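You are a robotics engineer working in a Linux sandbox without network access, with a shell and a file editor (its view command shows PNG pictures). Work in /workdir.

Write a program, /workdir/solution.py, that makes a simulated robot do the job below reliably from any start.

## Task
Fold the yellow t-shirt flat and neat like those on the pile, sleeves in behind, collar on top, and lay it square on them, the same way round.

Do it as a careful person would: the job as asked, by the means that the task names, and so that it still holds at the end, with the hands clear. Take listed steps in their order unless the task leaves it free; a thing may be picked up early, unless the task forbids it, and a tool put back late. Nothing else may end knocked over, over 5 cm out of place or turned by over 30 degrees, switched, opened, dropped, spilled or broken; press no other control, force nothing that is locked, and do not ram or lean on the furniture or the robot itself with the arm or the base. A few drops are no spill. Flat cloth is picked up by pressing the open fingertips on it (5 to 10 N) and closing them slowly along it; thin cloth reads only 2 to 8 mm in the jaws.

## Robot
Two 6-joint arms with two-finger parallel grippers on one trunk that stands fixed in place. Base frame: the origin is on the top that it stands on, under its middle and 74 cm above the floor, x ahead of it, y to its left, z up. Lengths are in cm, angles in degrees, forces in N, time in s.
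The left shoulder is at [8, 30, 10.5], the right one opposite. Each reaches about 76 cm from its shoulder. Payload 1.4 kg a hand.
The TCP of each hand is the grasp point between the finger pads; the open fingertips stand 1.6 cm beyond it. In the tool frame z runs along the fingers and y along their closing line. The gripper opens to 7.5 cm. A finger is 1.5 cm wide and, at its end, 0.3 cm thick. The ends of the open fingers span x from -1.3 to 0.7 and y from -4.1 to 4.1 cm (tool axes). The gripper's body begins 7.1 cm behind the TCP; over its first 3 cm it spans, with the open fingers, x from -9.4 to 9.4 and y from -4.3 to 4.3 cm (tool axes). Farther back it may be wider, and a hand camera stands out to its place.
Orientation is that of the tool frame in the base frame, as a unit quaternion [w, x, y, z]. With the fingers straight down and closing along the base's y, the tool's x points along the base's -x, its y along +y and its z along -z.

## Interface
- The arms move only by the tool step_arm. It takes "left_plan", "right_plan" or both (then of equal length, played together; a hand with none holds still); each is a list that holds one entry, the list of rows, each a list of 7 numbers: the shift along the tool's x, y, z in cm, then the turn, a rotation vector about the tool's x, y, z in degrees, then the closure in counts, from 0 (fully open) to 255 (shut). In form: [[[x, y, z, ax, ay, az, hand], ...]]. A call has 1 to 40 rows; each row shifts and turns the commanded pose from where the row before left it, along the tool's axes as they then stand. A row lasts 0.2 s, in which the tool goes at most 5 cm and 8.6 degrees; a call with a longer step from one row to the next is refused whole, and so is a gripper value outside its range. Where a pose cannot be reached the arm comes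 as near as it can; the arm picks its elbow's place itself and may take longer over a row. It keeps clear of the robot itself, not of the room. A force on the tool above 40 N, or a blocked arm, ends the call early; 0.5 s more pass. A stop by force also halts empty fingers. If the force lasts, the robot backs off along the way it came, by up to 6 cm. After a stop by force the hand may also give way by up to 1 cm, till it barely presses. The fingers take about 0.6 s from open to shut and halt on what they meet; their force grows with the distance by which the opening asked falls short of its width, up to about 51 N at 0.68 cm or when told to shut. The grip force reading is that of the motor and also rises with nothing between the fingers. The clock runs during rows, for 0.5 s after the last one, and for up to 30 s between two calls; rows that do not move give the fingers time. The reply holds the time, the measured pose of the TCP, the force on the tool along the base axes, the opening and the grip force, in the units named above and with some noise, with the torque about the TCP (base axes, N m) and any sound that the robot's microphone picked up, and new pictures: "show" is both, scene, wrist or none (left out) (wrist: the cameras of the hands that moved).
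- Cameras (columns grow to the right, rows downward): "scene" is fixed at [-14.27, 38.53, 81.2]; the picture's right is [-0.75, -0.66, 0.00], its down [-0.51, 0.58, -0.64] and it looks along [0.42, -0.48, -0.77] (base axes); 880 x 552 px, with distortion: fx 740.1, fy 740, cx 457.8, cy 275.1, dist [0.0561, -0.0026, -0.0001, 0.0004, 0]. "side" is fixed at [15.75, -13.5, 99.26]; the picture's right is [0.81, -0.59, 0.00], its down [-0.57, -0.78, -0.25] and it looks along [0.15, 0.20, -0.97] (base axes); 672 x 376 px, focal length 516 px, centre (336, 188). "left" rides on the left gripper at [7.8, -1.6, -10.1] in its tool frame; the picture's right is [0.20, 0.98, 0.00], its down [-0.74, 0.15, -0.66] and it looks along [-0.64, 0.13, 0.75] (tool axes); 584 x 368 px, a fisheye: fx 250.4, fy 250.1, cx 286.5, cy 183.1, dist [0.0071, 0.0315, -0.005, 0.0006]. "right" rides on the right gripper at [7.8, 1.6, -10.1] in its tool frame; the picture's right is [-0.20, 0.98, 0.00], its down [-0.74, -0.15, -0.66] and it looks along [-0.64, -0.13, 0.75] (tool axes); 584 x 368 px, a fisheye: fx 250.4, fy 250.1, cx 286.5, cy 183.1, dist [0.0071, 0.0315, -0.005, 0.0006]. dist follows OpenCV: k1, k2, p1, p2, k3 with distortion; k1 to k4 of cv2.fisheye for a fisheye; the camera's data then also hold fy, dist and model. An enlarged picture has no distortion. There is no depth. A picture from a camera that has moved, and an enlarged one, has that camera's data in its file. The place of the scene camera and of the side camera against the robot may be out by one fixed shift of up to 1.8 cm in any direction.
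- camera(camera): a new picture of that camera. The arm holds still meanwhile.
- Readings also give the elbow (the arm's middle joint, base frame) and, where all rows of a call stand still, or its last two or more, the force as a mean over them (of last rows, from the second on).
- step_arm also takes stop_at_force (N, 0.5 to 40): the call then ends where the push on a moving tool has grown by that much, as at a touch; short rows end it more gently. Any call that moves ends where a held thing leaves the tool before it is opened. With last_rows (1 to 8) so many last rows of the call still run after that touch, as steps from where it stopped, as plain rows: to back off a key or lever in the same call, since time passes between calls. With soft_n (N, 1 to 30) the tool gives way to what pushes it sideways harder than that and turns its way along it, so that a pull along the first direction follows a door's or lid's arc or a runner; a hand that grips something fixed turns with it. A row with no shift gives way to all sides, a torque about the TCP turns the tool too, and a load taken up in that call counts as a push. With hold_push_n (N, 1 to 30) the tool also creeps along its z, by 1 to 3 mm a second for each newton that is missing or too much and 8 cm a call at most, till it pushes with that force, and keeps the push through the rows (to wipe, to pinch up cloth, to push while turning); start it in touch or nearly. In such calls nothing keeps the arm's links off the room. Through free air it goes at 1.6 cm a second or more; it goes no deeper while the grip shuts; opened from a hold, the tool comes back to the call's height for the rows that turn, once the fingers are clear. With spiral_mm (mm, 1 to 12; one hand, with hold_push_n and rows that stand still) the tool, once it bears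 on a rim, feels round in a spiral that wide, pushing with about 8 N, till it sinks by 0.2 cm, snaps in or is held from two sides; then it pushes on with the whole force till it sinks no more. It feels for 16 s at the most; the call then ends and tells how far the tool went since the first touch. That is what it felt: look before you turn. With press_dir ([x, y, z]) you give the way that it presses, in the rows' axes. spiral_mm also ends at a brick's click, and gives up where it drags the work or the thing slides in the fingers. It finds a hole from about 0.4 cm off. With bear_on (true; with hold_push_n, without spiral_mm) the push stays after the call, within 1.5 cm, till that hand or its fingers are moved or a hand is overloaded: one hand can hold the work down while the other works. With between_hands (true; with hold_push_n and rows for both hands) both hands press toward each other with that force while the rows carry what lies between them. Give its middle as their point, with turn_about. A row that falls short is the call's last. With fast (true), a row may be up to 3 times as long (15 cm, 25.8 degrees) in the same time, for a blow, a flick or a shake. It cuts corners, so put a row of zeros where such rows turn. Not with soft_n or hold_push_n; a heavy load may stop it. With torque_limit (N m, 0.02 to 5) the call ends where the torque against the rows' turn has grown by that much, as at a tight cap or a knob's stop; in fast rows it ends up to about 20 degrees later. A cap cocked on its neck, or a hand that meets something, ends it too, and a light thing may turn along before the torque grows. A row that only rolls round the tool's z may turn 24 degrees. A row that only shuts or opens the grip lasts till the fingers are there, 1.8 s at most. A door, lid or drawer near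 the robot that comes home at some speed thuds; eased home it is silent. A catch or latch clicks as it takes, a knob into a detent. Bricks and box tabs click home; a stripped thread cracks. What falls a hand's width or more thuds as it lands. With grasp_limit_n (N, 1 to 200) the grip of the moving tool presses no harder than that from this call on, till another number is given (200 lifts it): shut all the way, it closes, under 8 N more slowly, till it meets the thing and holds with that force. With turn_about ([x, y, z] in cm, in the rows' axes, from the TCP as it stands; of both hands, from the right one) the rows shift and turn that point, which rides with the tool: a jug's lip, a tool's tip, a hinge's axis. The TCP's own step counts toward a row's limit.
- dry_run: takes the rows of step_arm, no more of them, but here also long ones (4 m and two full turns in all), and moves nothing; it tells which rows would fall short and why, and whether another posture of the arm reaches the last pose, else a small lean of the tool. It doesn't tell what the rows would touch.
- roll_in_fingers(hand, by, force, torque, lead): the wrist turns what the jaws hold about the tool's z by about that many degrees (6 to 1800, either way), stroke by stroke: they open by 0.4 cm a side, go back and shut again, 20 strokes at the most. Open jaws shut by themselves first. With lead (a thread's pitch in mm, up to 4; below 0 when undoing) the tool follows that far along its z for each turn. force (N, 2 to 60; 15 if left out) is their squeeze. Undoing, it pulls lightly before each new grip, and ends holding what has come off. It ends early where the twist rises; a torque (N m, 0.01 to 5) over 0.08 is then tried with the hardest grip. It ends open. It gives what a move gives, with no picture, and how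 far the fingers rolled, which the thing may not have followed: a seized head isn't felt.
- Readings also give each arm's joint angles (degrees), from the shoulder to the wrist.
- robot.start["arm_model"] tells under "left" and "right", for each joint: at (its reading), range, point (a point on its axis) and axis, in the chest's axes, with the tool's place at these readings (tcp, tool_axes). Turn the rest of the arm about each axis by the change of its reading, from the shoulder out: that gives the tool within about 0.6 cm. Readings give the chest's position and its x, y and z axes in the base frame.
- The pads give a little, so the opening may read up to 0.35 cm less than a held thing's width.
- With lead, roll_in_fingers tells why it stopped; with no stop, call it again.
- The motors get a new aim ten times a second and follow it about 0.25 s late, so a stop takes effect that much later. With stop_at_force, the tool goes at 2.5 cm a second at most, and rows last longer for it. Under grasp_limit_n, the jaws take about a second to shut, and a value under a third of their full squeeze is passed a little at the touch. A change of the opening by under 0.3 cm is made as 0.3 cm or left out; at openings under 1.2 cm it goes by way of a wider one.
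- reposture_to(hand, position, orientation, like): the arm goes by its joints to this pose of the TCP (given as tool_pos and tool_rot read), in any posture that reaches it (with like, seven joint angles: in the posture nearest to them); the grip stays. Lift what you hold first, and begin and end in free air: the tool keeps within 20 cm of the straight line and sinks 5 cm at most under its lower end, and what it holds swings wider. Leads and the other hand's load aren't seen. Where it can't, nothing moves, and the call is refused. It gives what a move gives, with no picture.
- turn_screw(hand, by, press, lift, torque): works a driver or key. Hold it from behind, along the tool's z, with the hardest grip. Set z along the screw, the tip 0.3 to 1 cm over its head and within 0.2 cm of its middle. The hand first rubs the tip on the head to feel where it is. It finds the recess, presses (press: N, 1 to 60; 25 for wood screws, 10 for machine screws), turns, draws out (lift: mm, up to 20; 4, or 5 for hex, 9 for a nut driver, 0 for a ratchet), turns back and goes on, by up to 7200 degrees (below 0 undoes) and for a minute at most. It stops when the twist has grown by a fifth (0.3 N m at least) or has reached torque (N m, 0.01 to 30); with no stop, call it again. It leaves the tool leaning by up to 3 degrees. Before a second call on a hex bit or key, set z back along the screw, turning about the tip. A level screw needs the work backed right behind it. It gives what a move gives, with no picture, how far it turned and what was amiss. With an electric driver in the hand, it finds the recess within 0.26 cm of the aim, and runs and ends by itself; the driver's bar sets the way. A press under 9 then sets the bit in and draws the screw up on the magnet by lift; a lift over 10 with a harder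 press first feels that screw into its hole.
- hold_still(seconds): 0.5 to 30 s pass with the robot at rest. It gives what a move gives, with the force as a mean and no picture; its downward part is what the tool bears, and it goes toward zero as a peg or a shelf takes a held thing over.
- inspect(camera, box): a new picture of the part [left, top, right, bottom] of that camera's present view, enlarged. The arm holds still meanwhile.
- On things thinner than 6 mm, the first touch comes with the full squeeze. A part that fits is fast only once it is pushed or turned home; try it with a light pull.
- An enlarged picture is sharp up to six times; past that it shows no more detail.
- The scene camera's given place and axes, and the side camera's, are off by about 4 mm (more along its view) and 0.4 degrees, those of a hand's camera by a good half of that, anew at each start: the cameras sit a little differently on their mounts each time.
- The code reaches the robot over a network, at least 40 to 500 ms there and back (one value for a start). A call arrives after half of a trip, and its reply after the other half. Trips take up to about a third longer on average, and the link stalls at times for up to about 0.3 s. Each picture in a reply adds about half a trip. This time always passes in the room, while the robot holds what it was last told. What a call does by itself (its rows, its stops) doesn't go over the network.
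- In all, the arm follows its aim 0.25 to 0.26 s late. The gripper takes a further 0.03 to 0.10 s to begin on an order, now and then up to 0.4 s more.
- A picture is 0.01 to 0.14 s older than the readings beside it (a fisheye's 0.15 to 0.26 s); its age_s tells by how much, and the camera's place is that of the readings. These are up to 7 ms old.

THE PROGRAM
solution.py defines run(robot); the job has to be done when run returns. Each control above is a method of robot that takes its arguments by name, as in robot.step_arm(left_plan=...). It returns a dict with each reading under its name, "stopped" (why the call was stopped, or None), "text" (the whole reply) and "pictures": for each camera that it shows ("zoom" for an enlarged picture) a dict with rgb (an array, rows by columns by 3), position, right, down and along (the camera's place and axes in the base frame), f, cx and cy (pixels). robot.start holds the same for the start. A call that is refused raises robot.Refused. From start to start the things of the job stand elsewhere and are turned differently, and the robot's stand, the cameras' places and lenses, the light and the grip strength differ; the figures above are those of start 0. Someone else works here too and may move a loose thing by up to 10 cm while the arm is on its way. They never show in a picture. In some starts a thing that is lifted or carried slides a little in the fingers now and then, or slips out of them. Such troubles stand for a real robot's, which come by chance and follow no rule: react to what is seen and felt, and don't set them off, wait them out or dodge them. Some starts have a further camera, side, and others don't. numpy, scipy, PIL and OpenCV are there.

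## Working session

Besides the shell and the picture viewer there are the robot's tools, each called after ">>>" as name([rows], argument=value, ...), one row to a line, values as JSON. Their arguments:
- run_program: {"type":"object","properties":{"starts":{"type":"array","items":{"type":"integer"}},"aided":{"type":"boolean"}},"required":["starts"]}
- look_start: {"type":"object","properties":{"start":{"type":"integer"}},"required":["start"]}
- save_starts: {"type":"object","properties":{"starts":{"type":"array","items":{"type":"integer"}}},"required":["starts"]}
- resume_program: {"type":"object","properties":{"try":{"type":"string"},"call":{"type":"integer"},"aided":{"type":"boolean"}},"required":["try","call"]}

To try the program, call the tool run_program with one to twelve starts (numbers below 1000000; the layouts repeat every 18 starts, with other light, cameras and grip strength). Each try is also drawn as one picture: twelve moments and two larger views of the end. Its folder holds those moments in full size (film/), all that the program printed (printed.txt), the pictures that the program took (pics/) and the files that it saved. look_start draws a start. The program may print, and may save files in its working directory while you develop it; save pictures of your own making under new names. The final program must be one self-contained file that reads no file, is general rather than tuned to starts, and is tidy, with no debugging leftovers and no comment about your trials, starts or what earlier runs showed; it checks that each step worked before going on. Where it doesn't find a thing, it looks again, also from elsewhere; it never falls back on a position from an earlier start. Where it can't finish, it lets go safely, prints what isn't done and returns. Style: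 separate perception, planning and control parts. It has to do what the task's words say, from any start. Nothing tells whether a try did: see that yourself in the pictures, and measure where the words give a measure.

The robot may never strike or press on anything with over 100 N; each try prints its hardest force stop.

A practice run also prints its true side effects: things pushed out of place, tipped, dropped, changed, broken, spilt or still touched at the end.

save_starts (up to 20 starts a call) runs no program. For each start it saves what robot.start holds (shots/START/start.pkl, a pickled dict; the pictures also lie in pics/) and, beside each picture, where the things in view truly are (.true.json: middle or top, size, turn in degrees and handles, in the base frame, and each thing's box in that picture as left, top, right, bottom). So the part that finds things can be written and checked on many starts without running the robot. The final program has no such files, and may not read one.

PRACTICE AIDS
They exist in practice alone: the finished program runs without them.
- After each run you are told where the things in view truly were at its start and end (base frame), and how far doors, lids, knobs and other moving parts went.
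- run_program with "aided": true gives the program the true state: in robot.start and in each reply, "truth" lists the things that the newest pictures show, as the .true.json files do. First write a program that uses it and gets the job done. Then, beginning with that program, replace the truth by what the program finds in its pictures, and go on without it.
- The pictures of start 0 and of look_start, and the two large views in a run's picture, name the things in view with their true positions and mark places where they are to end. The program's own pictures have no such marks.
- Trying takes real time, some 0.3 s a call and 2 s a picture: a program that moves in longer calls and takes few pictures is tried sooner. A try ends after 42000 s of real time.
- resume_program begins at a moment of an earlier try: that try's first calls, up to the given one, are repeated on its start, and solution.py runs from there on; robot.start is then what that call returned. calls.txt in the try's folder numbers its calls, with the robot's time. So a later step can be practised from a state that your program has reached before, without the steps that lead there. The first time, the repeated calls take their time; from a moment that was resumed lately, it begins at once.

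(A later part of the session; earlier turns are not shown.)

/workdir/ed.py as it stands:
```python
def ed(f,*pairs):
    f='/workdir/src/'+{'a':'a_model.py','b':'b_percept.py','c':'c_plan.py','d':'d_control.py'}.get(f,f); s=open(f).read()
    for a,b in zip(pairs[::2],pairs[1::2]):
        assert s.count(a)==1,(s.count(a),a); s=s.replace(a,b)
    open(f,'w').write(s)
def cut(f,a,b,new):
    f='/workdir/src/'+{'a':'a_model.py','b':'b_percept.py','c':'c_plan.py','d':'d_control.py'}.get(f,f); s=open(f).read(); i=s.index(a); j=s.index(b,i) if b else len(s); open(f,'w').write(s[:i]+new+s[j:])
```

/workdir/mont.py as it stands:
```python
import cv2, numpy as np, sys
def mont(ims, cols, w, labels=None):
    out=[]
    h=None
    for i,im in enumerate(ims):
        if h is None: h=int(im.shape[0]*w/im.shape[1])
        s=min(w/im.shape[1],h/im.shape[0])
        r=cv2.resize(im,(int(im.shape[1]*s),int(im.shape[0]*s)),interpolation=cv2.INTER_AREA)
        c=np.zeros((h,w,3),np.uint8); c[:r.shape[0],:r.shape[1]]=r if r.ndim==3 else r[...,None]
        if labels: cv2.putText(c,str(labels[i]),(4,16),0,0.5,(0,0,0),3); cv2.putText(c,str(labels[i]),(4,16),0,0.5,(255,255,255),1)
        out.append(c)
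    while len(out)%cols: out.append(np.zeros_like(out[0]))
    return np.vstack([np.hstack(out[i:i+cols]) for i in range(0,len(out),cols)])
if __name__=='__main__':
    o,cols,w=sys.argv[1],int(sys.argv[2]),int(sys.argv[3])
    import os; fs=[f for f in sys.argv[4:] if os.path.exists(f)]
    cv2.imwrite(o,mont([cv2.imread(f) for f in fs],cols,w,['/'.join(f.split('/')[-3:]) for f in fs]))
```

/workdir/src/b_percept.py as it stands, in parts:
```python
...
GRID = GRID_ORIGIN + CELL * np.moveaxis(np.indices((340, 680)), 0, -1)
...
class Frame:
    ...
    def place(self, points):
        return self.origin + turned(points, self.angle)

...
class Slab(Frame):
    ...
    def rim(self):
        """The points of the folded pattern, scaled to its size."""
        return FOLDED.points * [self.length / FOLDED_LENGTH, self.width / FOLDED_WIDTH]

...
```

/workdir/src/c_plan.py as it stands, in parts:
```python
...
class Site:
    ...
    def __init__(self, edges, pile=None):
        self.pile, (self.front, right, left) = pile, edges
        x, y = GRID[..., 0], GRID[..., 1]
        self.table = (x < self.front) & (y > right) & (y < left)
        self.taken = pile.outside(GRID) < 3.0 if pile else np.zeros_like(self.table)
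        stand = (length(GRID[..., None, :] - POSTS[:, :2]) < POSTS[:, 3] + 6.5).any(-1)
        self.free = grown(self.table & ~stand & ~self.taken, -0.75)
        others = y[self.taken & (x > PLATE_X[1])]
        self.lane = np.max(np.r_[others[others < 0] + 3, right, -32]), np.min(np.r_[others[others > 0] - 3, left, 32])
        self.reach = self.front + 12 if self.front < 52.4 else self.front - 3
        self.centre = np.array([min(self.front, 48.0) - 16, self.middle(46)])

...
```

```bash
cd /workdir && cp -r src tmp/src_ctx19 && cat > tmp/e.py <<'E'
from ed import *
ed('c','''        self.pile, (self.front, right, left) = pile, edges
        x, y = GRID[..., 0], GRID[..., 1]
''','''        self.pile, (self.front, *sides) = pile, edges
        right, *_, left = sorted([*sides, *pile.place(pile.rim())[:, 1]] if pile else sides)  # The pile may hide an edge.
        x, y = GRID[..., 0], GRID[..., 1]
''')
E
PYTHONPATH=. python tmp/e.py; sed -n 325,400p runs/058_start422/log.txt | cut -c1-220
```

```text
t=209.4 rows 4 sim 1.6 real 1 
    left aim [39.3 26.   4.1  8.4 16.3 49.6  7.5] err [ 0.  -0.2  0.7] w 7.5 F [0.0, -0.3, 2.0]
t=210.5 rows 2 sim 1.1 real 1 
    left aim [39.3 26.   3.5  8.4 16.3 49.6  7.5] err [ 0.  -0.2  0.8] w 7.5 F [-0.6, -0.7, 1.1]
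t=211.5 rows 2 sim 1.0 real 1 
    left aim [39.3 26.   2.9  8.4 16.3 49.6  7.5] err [ 0.1 -0.3  0.8] w 7.5 F [-0.8, 0.3, 1.3]
t=212.6 rows 2 sim 1.1 real 1 
    left aim [39.3 26.   2.3  8.4 16.3 49.6  7.5] err [ 0.  -0.2  0.7] w 7.5 F [0.5, -0.2, 2.0]
t=213.7 rows 2 sim 1.1 real 1 
    left aim [39.3 26.   1.7  8.4 16.3 49.6  7.5] err [ 0.1 -0.2  0.9] w 7.48 F [-0.9, -0.6, 3.1]
t=214.7 rows 2 sim 1.0 real 1 
    left aim [39.3 26.   1.1  8.4 16.3 49.6  7.5] err [ 0.1 -0.2  1.5] w 7.48 F [-0.9, -1.2, 5.2]
NOTE z0 0.09414788215074871
t=218.7 rows 16 sim 4.0 real 42 
    left aim [38.4 31.5  2.   8.4 16.3 49.6  0. ] err [-0.4  0.1  0.2] w 0.88 F [-2.6, 1.9, 0.4]
      truth [[25.8, 35.4, 1.8], [30.4, 29.9, 1.7], [30.6, 39.9, 1.1], [35.8, 31.1, 2.8]] neck [26.5, 29.0, 0.2] open 0.24 top 6.0
      truth [[25.8, 35.4, 1.8], [30.3, 29.9, 1.7], [30.6, 39.9, 1.1], [35.8, 31.1, 2.8]] neck [26.5, 29.0, 0.2] open 0.24 top 6.0
      picture 42 left t=None
== h 2 shut tip [38.  31.7  2.2] 0.88
t=222.8 rows 15 sim 4.1 real 139 
    left aim [ 31.4  50.3  10.4  31.3  41.2 -17.6   0. ] err [-0.5  0.4 -0.7] w 0.81 F [-0.9, -3.7, -1.8]
      truth [[25.0, 37.9, 3.7], [24.2, 44.4, 8.1], [31.6, 38.8, 3.2], [28.9, 47.2, 9.3]] neck [22.7, 39.5, 7.0] open 0.18 top 14.6
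      truth [[25.1, 37.9, 3.6], [24.2, 44.2, 8.2], [31.6, 38.8, 3.0], [29.0, 47.0, 9.5]] neck [23.0, 39.2, 7.0] open 0.18 top 14.6
      picture 43 left t=None
== h 3 stands tip [30.8 50.7  9.7] 0.81
t=224.4 rows 4 sim 1.6 real 50 
    left aim [ 29.2  55.7   6.1  37.5  50.4 -33.    0. ] err [-0.2 -0.1 -0.3] w 0.79 F [0.0, -3.9, -0.3]
      truth [[24.5, 40.7, 5.1], [22.9, 49.3, 5.2], [31.1, 41.6, 6.0], [27.7, 52.2, 6.1]] neck [20.9, 44.7, 4.6] open 0.24 top 11.5
      truth [[24.5, 40.7, 5.1], [22.9, 49.3, 5.2], [31.1, 41.6, 6.0], [27.7, 52.1, 6.3]] neck [20.9, 44.7, 4.6] open 0.24 top 11.6
      picture 44 left t=None
== h 4 down tip [29.  55.6  5.8] 0.79
      truth [[24.6, 40.7, 5.0], [22.9, 49.3, 5.2], [31.1, 41.6, 6.0], [27.7, 52.1, 6.3]] neck [20.9, 44.7, 4.6] open 0.24 top 11.6
      picture 45 left t=None
NOTE slide 0.3589753503525849
t=227.7 rows 11 sim 3.3 real 57 stopped in row 10 (left hand): the arm was blocked; the commanded pose is now the measured one the left forearm leant on something, up to 20 N stops so far: 1 stopped in row 10 (left hand)
    left aim [20.9 62.5 13.  27.  35.1 -5.6  3. ] err [ 2.1 -3.6 -7. ] w 3.01 F [-0.4, -3.0, -0.5]
      truth [[24.4, 40.8, 5.0], [22.7, 49.6, 4.8], [31.0, 41.8, 6.0], [27.4, 52.8, 5.8]] neck [20.7, 44.8, 4.3] open 0.28 top 8.1
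TROUBLE stopped in row 10 (left hand): the arm was blocked; the commanded pose is now the measured one
t=230.9 rows 10 sim 3.2 real 30  stops so far: 1
    left aim [ 31.2  42.3  14.  -10.    0.    0.    4.5] err [ 0.6 -0.1 -0. ] w 4.6 F [-1.7, -2.1, -1.7]
    right aim [ 31.2 -42.3  14.   10.    0.    0.    4.5] err [-0.2  0.1  0.2] w 4.51 F [-0.3, -1.0, 1.1]
NOTE realigned left [ 0.2 -0.1  0.1]
STEP carry 231.8
t=234.5 rows 10 sim 2.7 real 2  stops so far: 1
    left aim [ 38.6  30.7   8.  111.6   3.7  -9.3   0. ] err [ 0.1  0.4 -0.3] w 0.0 F [3.7, 0.2, 0.2]
      picture 46 left t=None
== s20 close []
   ON PILE [[3.1, -7.2], [4.7, 1.6], [9.6, -8.6], [10.2, 2.9], [1.1, -2.1]] {'centre': [31.4, 49.7, 5.4], 'corners': [[17.0, 48.2, 5.1], [25.5, 37.6, 4.5], [43.0, 44.8, 5.4], [35.9, 61.6, 5.7]], 'top_z': 8.1, 'lies_open'
STEP check_packet 234.5
t=237.4 rows 8 sim 2.9 real 2  stops so far: 1
    left aim [ 31.2  42.3  14.  -10.    0.    0.    4.5] err [ 0.4 -0.1 -0.4] w 4.49 F [3.3, 0.5, 2.4]
    right aim [ 31.2 -42.3  14.   10.    0.    0.    4.5] err [-0.2  0.1  0.2] w 4.51 F [-0.3, -0.7, 1.6]
      picture 47 side t=None
      picture 48 scene t=None
   slab [20.7 46.9] 25.6 packet 21.4x18.7 tp-5.2 sk-15.3 ov4.6 f0.84 c1.0
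== s21 packet []
STEP check_pile 237.4
t=240.7 rows 10 sim 3.3 real 2  stops so far: 1
    left aim [ 24.9  57.4  33.5 134.4  45.   15.    0. ] err [-0.1  0.3 -0.3] w 0.0 F [-1.2, 2.0, 2.7]
      picture 49 left t=None
   slab [18.6 48.1] 21.3 laid [-0.5 -0.9] -0 P53 24.1x20.4 tp-1.8 sk-0.1 ov0.3 f0.91 c-1.0
== s22 laid [-0.5 -0.9] -0 P53 []
   ON PILE [[3.1, -7.2], [4.7, 1.6], [9.6, -8.6], [10.2, 2.9], [1.1, -2.1]] {'centre': [31.4, 49.7, 5.4], 'corners': [[17.0, 48.2, 5.1], [25.5, 37.6, 4.5], [43.0, 44.8, 5.4], [35.9, 61.6, 5.7]], 'top_z': 8.1, 'lies_open'
NOTE edges [-1.4 -2.   0.2  0.1] creases 9.8125 flaw 1.4
      picture 50 left t=None
== h 5 laid tip [24.8 57.7 33.1] 0.0
t=250.2 rows 40 sim 9.5 real 46  stops so far: 1
    left aim [ 34.4  68.2  12.5 111.6   0.    0.    4.5] err [ 0.1 -0.3 -4.3] w 4.47 F [3.3, 5.4, 1.6]
t=251.0 rows 1 sim 0.8 real 1  stops so far: 1
    left aim [ 34.4  68.2  12.5 111.6   0.    0.    4.5] err [ 0.2 -0.1 -1.5] w 4.47 F [-0.5, -0.4, -1.1]
STEP check_pile 251.0
t=253.0 rows 6 sim 2.0 real 2  stops so far: 1
    left aim [ 24.9  57.4  33.5 134.4  45.   15.    0. ] err [ 0.  -0.2  0.3] w 0.0 F [0.4, 0.6, 1.4]
      picture 51 left t=None
   slab [18.6 48. ] 21.1 laid [-0.6 -1. ] -0 P52 23.9x20.2 tp-2.3 sk-0.1 ov0.4 f0.91 c-1.0
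== s23 laid [-0.6 -1. ] -0 P52 []
```

```bash
cd /workdir && sed -n 378,505p runs/058_start421/log.txt | grep -v "picture\|truth" | cut -c1-260
```

```text
    left aim [15.3 24.1  1.5 -5.6  0.  15.   0. ] err [ 0.2 -1.4  0.4] w 0.26 F [0.6, -0.7, 0.8]
    right aim [ 15.3 -24.1   1.5 -13.7   0.    0.    0. ] err [0.1 0.7 0.5] w 0.22 F [2.3, 0.8, 0.8]
t=264.0 rows 9 sim 1.4 real 15 stopped in row 4 (right hand): the arm was blocked (arm near the robot's body); the commanded pose is now the measured one stops so far: 1 stopped in row 4 (right hand): the arm was blocked (arm near the robot's body); the comman
    left aim [ 31.2  42.3  14.  -10.    0.    0.    4.5] err [-16.  -18.9 -11.8] w 3.46 F [-1.4, -0.5, 0.3]
    right aim [ 31.2 -42.3  14.   10.    0.    0.    4.5] err [-16.   18.4 -11.7] w 3.53 F [-0.4, -0.3, 0.7]
t=267.1 rows 9 sim 3.1 real 10  stops so far: 1
    left aim [ 31.2  42.3  14.  -10.    0.    0.    4.5] err [ 0.1  0.1 -0.2] w 4.56 F [-2.8, -0.9, -1.9]
    right aim [ 31.2 -42.3  14.   10.    0.    0.    4.5] err [ 0.1  0.2 -0.2] w 4.51 F [-2.1, 0.6, -1.8]
NOTE realigned left [-0.1  0.1 -0.1]
NOTE realigned right [-0.1  0.1 -0.2]
STEP open_up 269.0
== s21 side 48 A1082 P44 w1 t269 [(array([18.3, 22.8]), 97, np.float64(5.0)), (array([34.5, 13.5]), 261, np.float64(5.0))]
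t=273.0 rows 12 sim 4.0 real 5  stops so far: 1
    left aim [18.3 22.8  2.5  7.  29.8  3.6  5. ] err [-0.4  0.2  0.1] w 4.85 F [0.8, 1.5, 0.6]
    right aim [ 34.5  13.5   2.5 170.7  -0.    0.    5. ] err [-0.3 -0.   0.5] w 5.11 F [-3.4, -6.3, -2.0]
t=274.3 rows 9 sim 1.3 real 9  left hand out of reach, approached as far as the arm can: row 3 (row 3: the arm would meet the robot's body; short by 0.7 cm and 0.0 degrees) stops so far: 1
    left aim [18.3 22.8  3.   7.  29.8  3.6  0. ] err [-0.2 -0.1 -1.6] w 4.85 F [1.1, -0.8, 1.7]
    right aim [ 34.5  13.5   3.  170.7  -0.    0.    0. ] err [-0.2  0.2 -2. ] w 5.11 F [0.9, 3.5, 6.9]
TROUBLE a pose was out of reach
t=275.9 rows 16 sim 1.6 real 16  left hand out of reach, approached as far as the arm can: row 4 (row 4: the arm would meet the robot's body; short by 0.8 cm and 0.0 degrees) stops so far: 1
    left aim [ 31.2  42.3  14.  -10.    0.    0.    4.5] err [-13.9 -19.  -12.3] w 4.85 F [0.8, 0.0, -1.5]
    right aim [ 31.2 -42.3  14.   10.    0.    0.    4.5] err [  3.9  55.5 -12.8] w 5.11 F [-3.3, -2.4, -1.7]
t=276.8 rows 16 sim 0.9 real 11  left hand out of reach, approached as far as the arm can: row 1 (row 1: the arm would meet the robot's body; short by 0.4 cm and 0.0 degrees) stops so far: 1
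    left aim [ 31.2  42.3  14.  -10.    0.    0.    4.5] err [-13.9 -18.9 -12.3] w 4.85 F [1.1, 1.0, -2.6]
    right aim [ 31.2 -42.3  14.   10.    0.    0.    4.5] err [  4.3  55.4 -12.3] w 5.11 F [-3.4, -4.7, -0.5]
t=277.8 rows 16 sim 1.0 real 8  left hand out of reach, approached as far as the arm can: row 1 (row 1: the arm would meet the robot's body; short by 0.4 cm and 0.0 degrees) stops so far: 1
    left aim [ 31.2  42.3  14.  -10.    0.    0.    4.5] err [-13.9 -18.9 -12.3] w 4.85 F [1.5, 1.8, -2.4]
    right aim [ 31.2 -42.3  14.   10.    0.    0.    4.5] err [  4.7  55.1 -12.1] w 5.11 F [-2.8, -5.0, -2.2]
t=278.7 rows 16 sim 0.9 real 10  left hand out of reach, approached as far as the arm can: row 1 (row 1: the arm would meet the robot's body; short by 0.4 cm and 0.0 degrees) stops so far: 1
    left aim [ 31.2  42.3  14.  -10.    0.    0.    4.5] err [-13.9 -18.9 -12.3] w 4.85 F [1.3, 1.0, -2.5]
    right aim [ 31.2 -42.3  14.   10.    0.    0.    4.5] err [  4.9  55.1 -11.4] w 5.11 F [-2.4, -4.1, -0.8]
t=279.8 rows 16 sim 1.1 real 10  left hand out of reach, approached as far as the arm can: row 1 (row 1: the arm would meet the robot's body; short by 0.4 cm and 0.0 degrees) stops so far: 1
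    left aim [ 31.2  42.3  14.  -10.    0.    0.    4.5] err [-13.9 -18.9 -12.3] w 4.85 F [1.3, 1.5, -1.3]
    right aim [ 31.2 -42.3  14.   10.    0.    0.    4.5] err [  5.1  54.9 -11.1] w 5.11 F [-3.1, -4.4, -0.7]
t=280.7 rows 16 sim 0.9 real 9  left hand out of reach, approached as far as the arm can: row 1 (row 1: the arm would meet the robot's body; short by 0.4 cm and 0.0 degrees) stops so far: 1
    left aim [ 31.2  42.3  14.  -10.    0.    0.    4.5] err [-13.9 -18.9 -12.3] w 4.85 F [1.6, 1.6, -1.9]
    right aim [ 31.2 -42.3  14.   10.    0.    0.    4.5] err [  5.2  54.3 -12.3] w 5.11 F [3.5, 6.0, 1.4]
t=281.9 rows 16 sim 1.2 real 9  left hand out of reach, approached as far as the arm can: row 2 (row 2: the arm would meet the robot's body; short by 0.3 cm and 0.0 degrees) stops so far: 1
    left aim [ 31.2  42.3  14.  -10.    0.    0.    4.5] err [-13.9 -19.  -12.1] w 4.85 F [1.6, 1.5, -1.7]
    right aim [ 31.2 -42.3  14.   10.    0.    0.    4.5] err [  5.2  54.3 -12.5] w 5.11 F [0.4, 1.8, -1.7]
t=283.3 rows 16 sim 1.4 real 12  left hand out of reach, approached as far as the arm can: row 3 (row 3: the arm would meet the robot's body; short by 0.8 cm and 0.0 degrees) stops so far: 1
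    left aim [ 31.2  42.3  14.  -10.    0.    0.    4.5] err [-13.9 -19.  -12.1] w 4.85 F [0.1, -0.3, -1.7]
    right aim [ 31.2 -42.3  14.   10.    0.    0.    4.5] err [  5.3  54.4 -10.5] w 5.11 F [3.9, 6.1, 0.8]
t=284.3 rows 16 sim 1.0 real 7  left hand out of reach, approached as far as the arm can: row 1 (row 1: the arm would meet the robot's body; short by 0.3 cm and 0.0 degrees) stops so far: 1
    left aim [ 31.2  42.3  14.  -10.    0.    0.    4.5] err [-13.9 -19.  -12.1] w 4.85 F [1.5, 0.3, -2.3]
    right aim [ 31.2 -42.3  14.   10.    0.    0.    4.5] err [  5.3  54.5 -10. ] w 5.11 F [-1.6, -1.7, -2.4]
STEP open_up 284.3
== s22 side 37 A1021 P46 w1 t284 [(array([21.5, 15.4]), 80, np.float64(6.0)), (array([43.8, 11.3]), 260, np.float64(6.0))]
t=287.1 rows 6 sim 2.8 real 16  stops so far: 1
    left aim [ 21.5  15.4   2.5 -10.3  29.5  -5.4   6. ] err [-0.1  0.6  0.7] w 5.86 F [0.0, 0.2, 0.5]
    right aim [ 43.8  11.3   2.5 169.7  14.8  -2.7   6. ] err [0.4 0.  1.7] w 6.02 F [-3.6, -4.8, -2.7]
t=290.4 rows 9 sim 3.3 real 26  stops so far: 1
    left aim [ 21.5  15.4   3.  -10.3  29.5  -5.4   0. ] err [ 0.4 -0.4  0.4] w 0.0 F [0.3, -0.5, -1.8]
    right aim [ 43.8  11.3   3.  169.7  14.8  -2.7   0. ] err [ 0.1 -0.6 -0. ] w 0.36 F [4.4, 5.7, 0.7]
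TROUBLE a hand holds no cloth
t=294.5 rows 16 sim 4.1 real 17  stops so far: 1
    left aim [ 31.2  42.3  14.  -10.    0.    0.    4.5] err [-0.  -0.1  0.6] w 4.44 F [-3.6, -2.9, -2.6]
    right aim [ 31.2 -42.3  14.   10.    0.    0.    4.5] err [ 0.5 -0.7  0.1] w 4.42 F [3.0, -1.4, 1.8]
NOTE realigned left [-0.1 -0.1  0.4]
NOTE realigned right [ 0.2 -0.2 -0.3]
STEP open_up 296.2
== s23 shoulder 47 A1098 P45 w1 t296 [(array([22.2, 20.6]), 4, np.float64(7.0)), (array([ 14.1, -19.4]), 52, np.float64(7.0))]
t=298.9 rows 5 sim 2.7 real 3  stops so far: 1
    left aim [ 22.2  20.6   2.5 -86.4   0.   -0.    7. ] err [-0.5  0.1  0.4] w 6.96 F [0.2, -0.4, 1.3]
    right aim [ 14.1 -19.4   2.5 -37.6   0.   -0.    7. ] err [-0.3 -0.5  0.2] w 7.01 F [0.3, 1.7, 0.8]
t=300.0 rows 9 sim 1.1 real 8  right hand out of reach, approached as far as the arm can: row 2 (row 2: the arm would meet the robot's body; short by 0.8 cm and 0.0 degrees) stops so far: 1
    left aim [ 22.2  20.6   3.  -86.4   0.   -0.    0. ] err [-0.2 -0.1 -1.7] w 6.96 F [-0.2, 0.2, 1.5]
    right aim [ 14.1 -19.4   3.  -37.6   0.   -0.    0. ] err [ 0.1 -0.  -0.7] w 7.01 F [-0.1, 0.3, 1.8]
TROUBLE a pose was out of reach
t=302.4 rows 8 sim 2.4 real 11  stops so far: 1
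    left aim [ 31.2  42.3  14.  -10.    0.    0.    4.5] err [ 0.5  0.4 -0.3] w 4.49 F [-2.8, 0.3, -1.9]
    right aim [ 31.2 -42.3  14.   10.    0.    0.    4.5] err [ 0.1 -0.  -0.6] w 4.54 F [-3.4, -0.2, -2.2]
NOTE realigned left [-0.1  0.2 -0. ]
NOTE realigned right [-0.2 -0.2 -0.2]
STEP open_up 304.1
== s24 side 46 A1097 P45 w1 t304 [(array([22.2, 20.4]), 3, np.float64(7.0)), (array([ 14.2, -19.2]), 50, np.float64(7.0))]
t=306.8 rows 5 sim 2.7 real 2  stops so far: 1
    left aim [ 22.2  20.4   2.5 -86.7   0.   -0.    7. ] err [-0.9  0.6  0.5] w 7.01 F [0.9, 0.7, 0.2]
    right aim [ 14.2 -19.2   2.5 -40.3  -5.7   4.8   7. ] err [-0.7 -1.2  0.3] w 7.03 F [-0.6, -0.6, 0.3]
t=308.3 rows 9 sim 1.5 real 15  right hand out of reach, approached as far as the arm can: row 4 (row 4: the arm would meet the robot's body; short by 0.7 cm and 0.0 degrees) stops so far: 1
    left aim [ 22.2  20.4   3.  -86.7   0.   -0.    0. ] err [-0.3 -0.  -2.8] w 7.01 F [-0.5, -0.8, 8.1]
    right aim [ 14.2 -19.2   3.  -40.3  -5.7   4.8   0. ] err [ 0.  -0.1 -2.4] w 7.03 F [0.0, -1.2, 4.2]
TROUBLE a pose was out of reach
t=310.7 rows 8 sim 2.4 real 14  stops so far: 1
    left aim [ 31.2  42.3  14.  -10.    0.    0.    4.5] err [ 0.7  0.2 -0.9] w 4.51 F [-2.4, 0.0, -1.6]
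    right aim [ 31.2 -42.3  14.   10.    0.    0.    4.5] err [ 0.   0.2 -0.7] w 4.51 F [-3.5, 0.2, -2.6]
NOTE realigned left [ 0.   0.1 -0.1]
NOTE realigned right [-0.1  0.  -0.1]
STEP open_up 312.4
== s25 side 46 A1099 P45 w1 t312 [(array([ 14.4, -19.4]), 52, np.float64(7.0))]
t=315.3 rows 6 sim 2.9 real 2  stops so far: 1
    right aim [ 14.4 -19.4   2.5 -38.4   0.   -0.    7. ] err [-0.9 -0.8  0.4] w 7.01 F [-0.3, -1.8, 0.6]
t=316.5 rows 9 sim 1.2 real 4  right hand out of reach, approached as far as the arm can: row 3 (row 3: the arm would meet the robot's body; short by 0.6 cm and 0.0 degrees) stops so far: 1
    right aim [ 14.4 -19.4   3.  -38.4   0.   -0.    0. ] err [ 0.1  0.  -1.6] w 7.01 F [-0.2, -1.4, 2.4]
TROUBLE a pose was out of reach
t=319.5 rows 10 sim 3.0 real 10  stops so far: 1
    left aim [ 31.2  42.3  14.  -10.    0.    0.    4.5] err [0.  0.1 0.4] w 4.51 F [-0.4, -1.2, 0.1]
    right aim [ 31.2 -42.3  14.   10.    0.    0.    4.5] err [-0.2 -0.2 -0.4] w 4.51 F [-3.5, 1.2, -2.4]
NOTE realigned right [-0.3 -0.3 -0. ]
STEP open_up 320.3
== s26 shoulder 46 A1100 P44 w1 t320 [(array([ 15.8, -19.8]), 111, np.float64(7.0))]
t=323.1 rows 6 sim 2.8 real 2  stops so far: 1
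    right aim [ 15.8 -19.8   2.5  21.4 -14.   -5.5   7. ] err [-0.5 -0.5  0.8] w 7.01 F [-0.3, -0.3, 0.6]
t=327.2 rows 9 sim 4.1 real 32  stops so far: 1
    right aim [ 15.8 -19.8   3.   21.4 -14.   -5.5   0. ] err [ 0.1  0.3 -0.6] w 0.38 F [0.3, 0.3, -1.7]
```

```bash
cd /workdir && grep -n "leant on\|struck\|rammed" runs/0[45]*/log.txt | cut -c1-230; ls runs/058_start422; cat runs/058_start422/calls.txt | sed -n 105,125p | cut -c1-200
```

```text
runs/040_start77/log.txt:114:t=77.4 rows 8 sim 1.4 real 40  left hand out of reach, approached as far as the arm can: row 3 (row 3: the arm would meet the other arm; short by 4.0 cm and 12.0 degrees) right hand out of reach, appro
runs/041_start94/log.txt:453:t=310.1 rows 10 sim 1.5 real 13 stopped in row 5 (right hand): the arm was blocked; the commanded pose is now the measured one the left forearm leant on something, up to 11 N stops so far: 1 stopped in
runs/043_start135/log.txt:407:t=260.7 rows 30 sim 8.3 real 58  the right forearm leant on something, up to 5 N
runs/047_start116/log.txt:262:t=160.9 rows 7 sim 3.4 real 2  the left forearm leant on something, up to 7 N
runs/047_start116/log.txt:424:t=259.8 rows 11 sim 4.1 real 55  the left forearm leant on something, up to 8 N
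runs/057_start404/log.txt:1072:t=831.9 rows 11 sim 4.9 real 91  the left forearm leant on something, up to 19 N stops so far: 1
runs/058_start422/log.txt:359:t=227.7 rows 11 sim 3.3 real 57 stopped in row 10 (left hand): the arm was blocked; the commanded pose is now the measured one the left forearm leant on something, up to 20 N stops so far: 1 stopped i
calls.txt
film
film.png
h01.jpg
h02.jpg
h03.jpg
h04.jpg
h05.jpg
h06.jpg
h07.jpg
log.txt
pics
printed.txt
s01.jpg
s01.npz
s02.jpg
s02.npz
s03.jpg
s03.npz
s04.jpg
s04.npz
s05.jpg
s05.npz
s06.jpg
s06.npz
s07.jpg
s07.npz
s08.jpg
s08.npz
s09.jpg
s09.npz
s10.jpg
s10.npz
s11.jpg
s11.npz
s12.jpg
s12.npz
s13.jpg
s13.npz
s14.jpg
s14.npz
s15.jpg
s15.npz
s16.jpg
s16.npz
s17.jpg
s17.npz
s18.jpg
s18.npz
s19.jpg
s19.npz
s20.jpg
s20.npz
s21.jpg
s21.npz
s22.jpg
s22.npz
s23.jpg
s23.npz
s24.jpg
s24.npz
solution.py
105 207.8 s step_arm
106 207.9 s camera
107 209.4 s step_arm
108 210.5 s step_arm
109 211.5 s step_arm
110 212.6 s step_arm
111 213.7 s step_arm
112 214.7 s step_arm
113 218.7 s step_arm
114 218.8 s camera
115 222.8 s step_arm
116 222.9 s camera
117 224.4 s step_arm
118 224.6 s camera
119 224.8 s camera
120 227.7 s step_arm
121 230.9 s step_arm
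122 231.8 s reposture_to
123 234.5 s step_arm
124 234.6 s camera
125 237.4 s step_arm
```

```bash
cd /workdir && sed -n 256,266p runs/047_start116/log.txt | cut -c1-200; sed -n 415,428p runs/047_start116/log.txt | grep -v truth| cut -c1-200; sed -n 1060,1075p runs/057_start404/log.txt | grep -v truth | cut -c1-200; ls runs/058_start422/pics | tail -22 | tr '\n' ' '; python mont.py tmp/a.jpg 2 800 runs/058_start422/pics/000_scene.png runs/058_start422/pics/000_side.png runs/058_start422/h04.jpg runs/058_start422/h05.jpg
```

```text
STEP fold_hem 157.5
      picture 31 side t=None
      picture 32 scene t=None
   slab [36.3 23.7] -110.4 strip 42.5x19.8 tp-0.8 sk0.4 ov0.6 f0.98 c0.6
== s13 strip []
NOTE flaw 0.44
t=160.9 rows 7 sim 3.4 real 2  the left forearm leant on something, up to 7 N
    left aim [ 14.9 -12.9   2.5 -20.4  11.2  -4.4   5.2] err [-1.   0.6  0.6] w 5.09 F [0.4, -0.5, -0.3]
    right aim [ 28.5 -18.2   2.5 -20.4 -14.    5.5   5.2] err [-0.5 -0.7  0.7] w 5.07 F [0.1, 0.4, 0.9]
t=169.0 rows 9 sim 8.1 real 114 
    left aim [ 14.9 -12.9   3.  -20.4  11.2  -4.4   0. ] err [-0.4 -0.1  0. ] w 0.32 F [-0.2, 2.9, -0.2]
== h 5 stands tip [32.8 46.2 11.2] 0.76
t=255.7 rows 8 sim 2.8 real 63 
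    left aim [ 28.5  56.8   6.1  30.4  36.7 -31.5   0. ] err [-0.2  0.2  0. ] w 0.76 F [-0.6, -5.9, -1.9]
      picture 49 left t=None
== h 6 down tip [28.4 57.   6.1] 0.76
      picture 50 left t=None
NOTE slide 0.0
t=259.8 rows 11 sim 4.1 real 55  the left forearm leant on something, up to 8 N
    left aim [22.1 64.  13.  23.8 22.2 -1.3  3. ] err [-0.1 -0.3 -0.8] w 2.98 F [-0.1, 0.5, -0.5]
STEP check_pile 259.8
t=262.4 rows 8 sim 2.6 real 2 
      picture 101 left t=None
== h 3 stands tip [30.9 50.2  9.7] 0.81
t=827.0 rows 5 sim 3.0 real 70  stops so far: 1
    left aim [ 28.8  56.5   6.1  37.4  50.3 -33.1   0. ] err [-0.1 -0.3 -0.3] w 0.81 F [0.6, -4.3, -0.5]
      picture 102 left t=None
== h 4 down tip [28.7 56.1  5.8] 0.81
      picture 103 left t=None
NOTE slide 0.009882655685385822
t=831.9 rows 11 sim 4.9 real 91  the left forearm leant on something, up to 19 N stops so far: 1
    left aim [20.7 62.9 13.  26.9 35.1 -5.6  3. ] err [ 0.1 -0.4 -0.6] w 3.04 F [-0.2, 1.5, 0.5]
STEP check_pile 831.9
139_left.json 139_left.png 140_left.json 140_left.png 146_left.json 146_left.png 148_side.json 148_side.png 149_scene.json 149_scene.png 151_left.json 151_left.png 152_left.json 152_left.png 157_left.json 157_left.png 158_left.json 158_left.png 163_left.json 163_left.png 164_left.json 164_left.png 
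```

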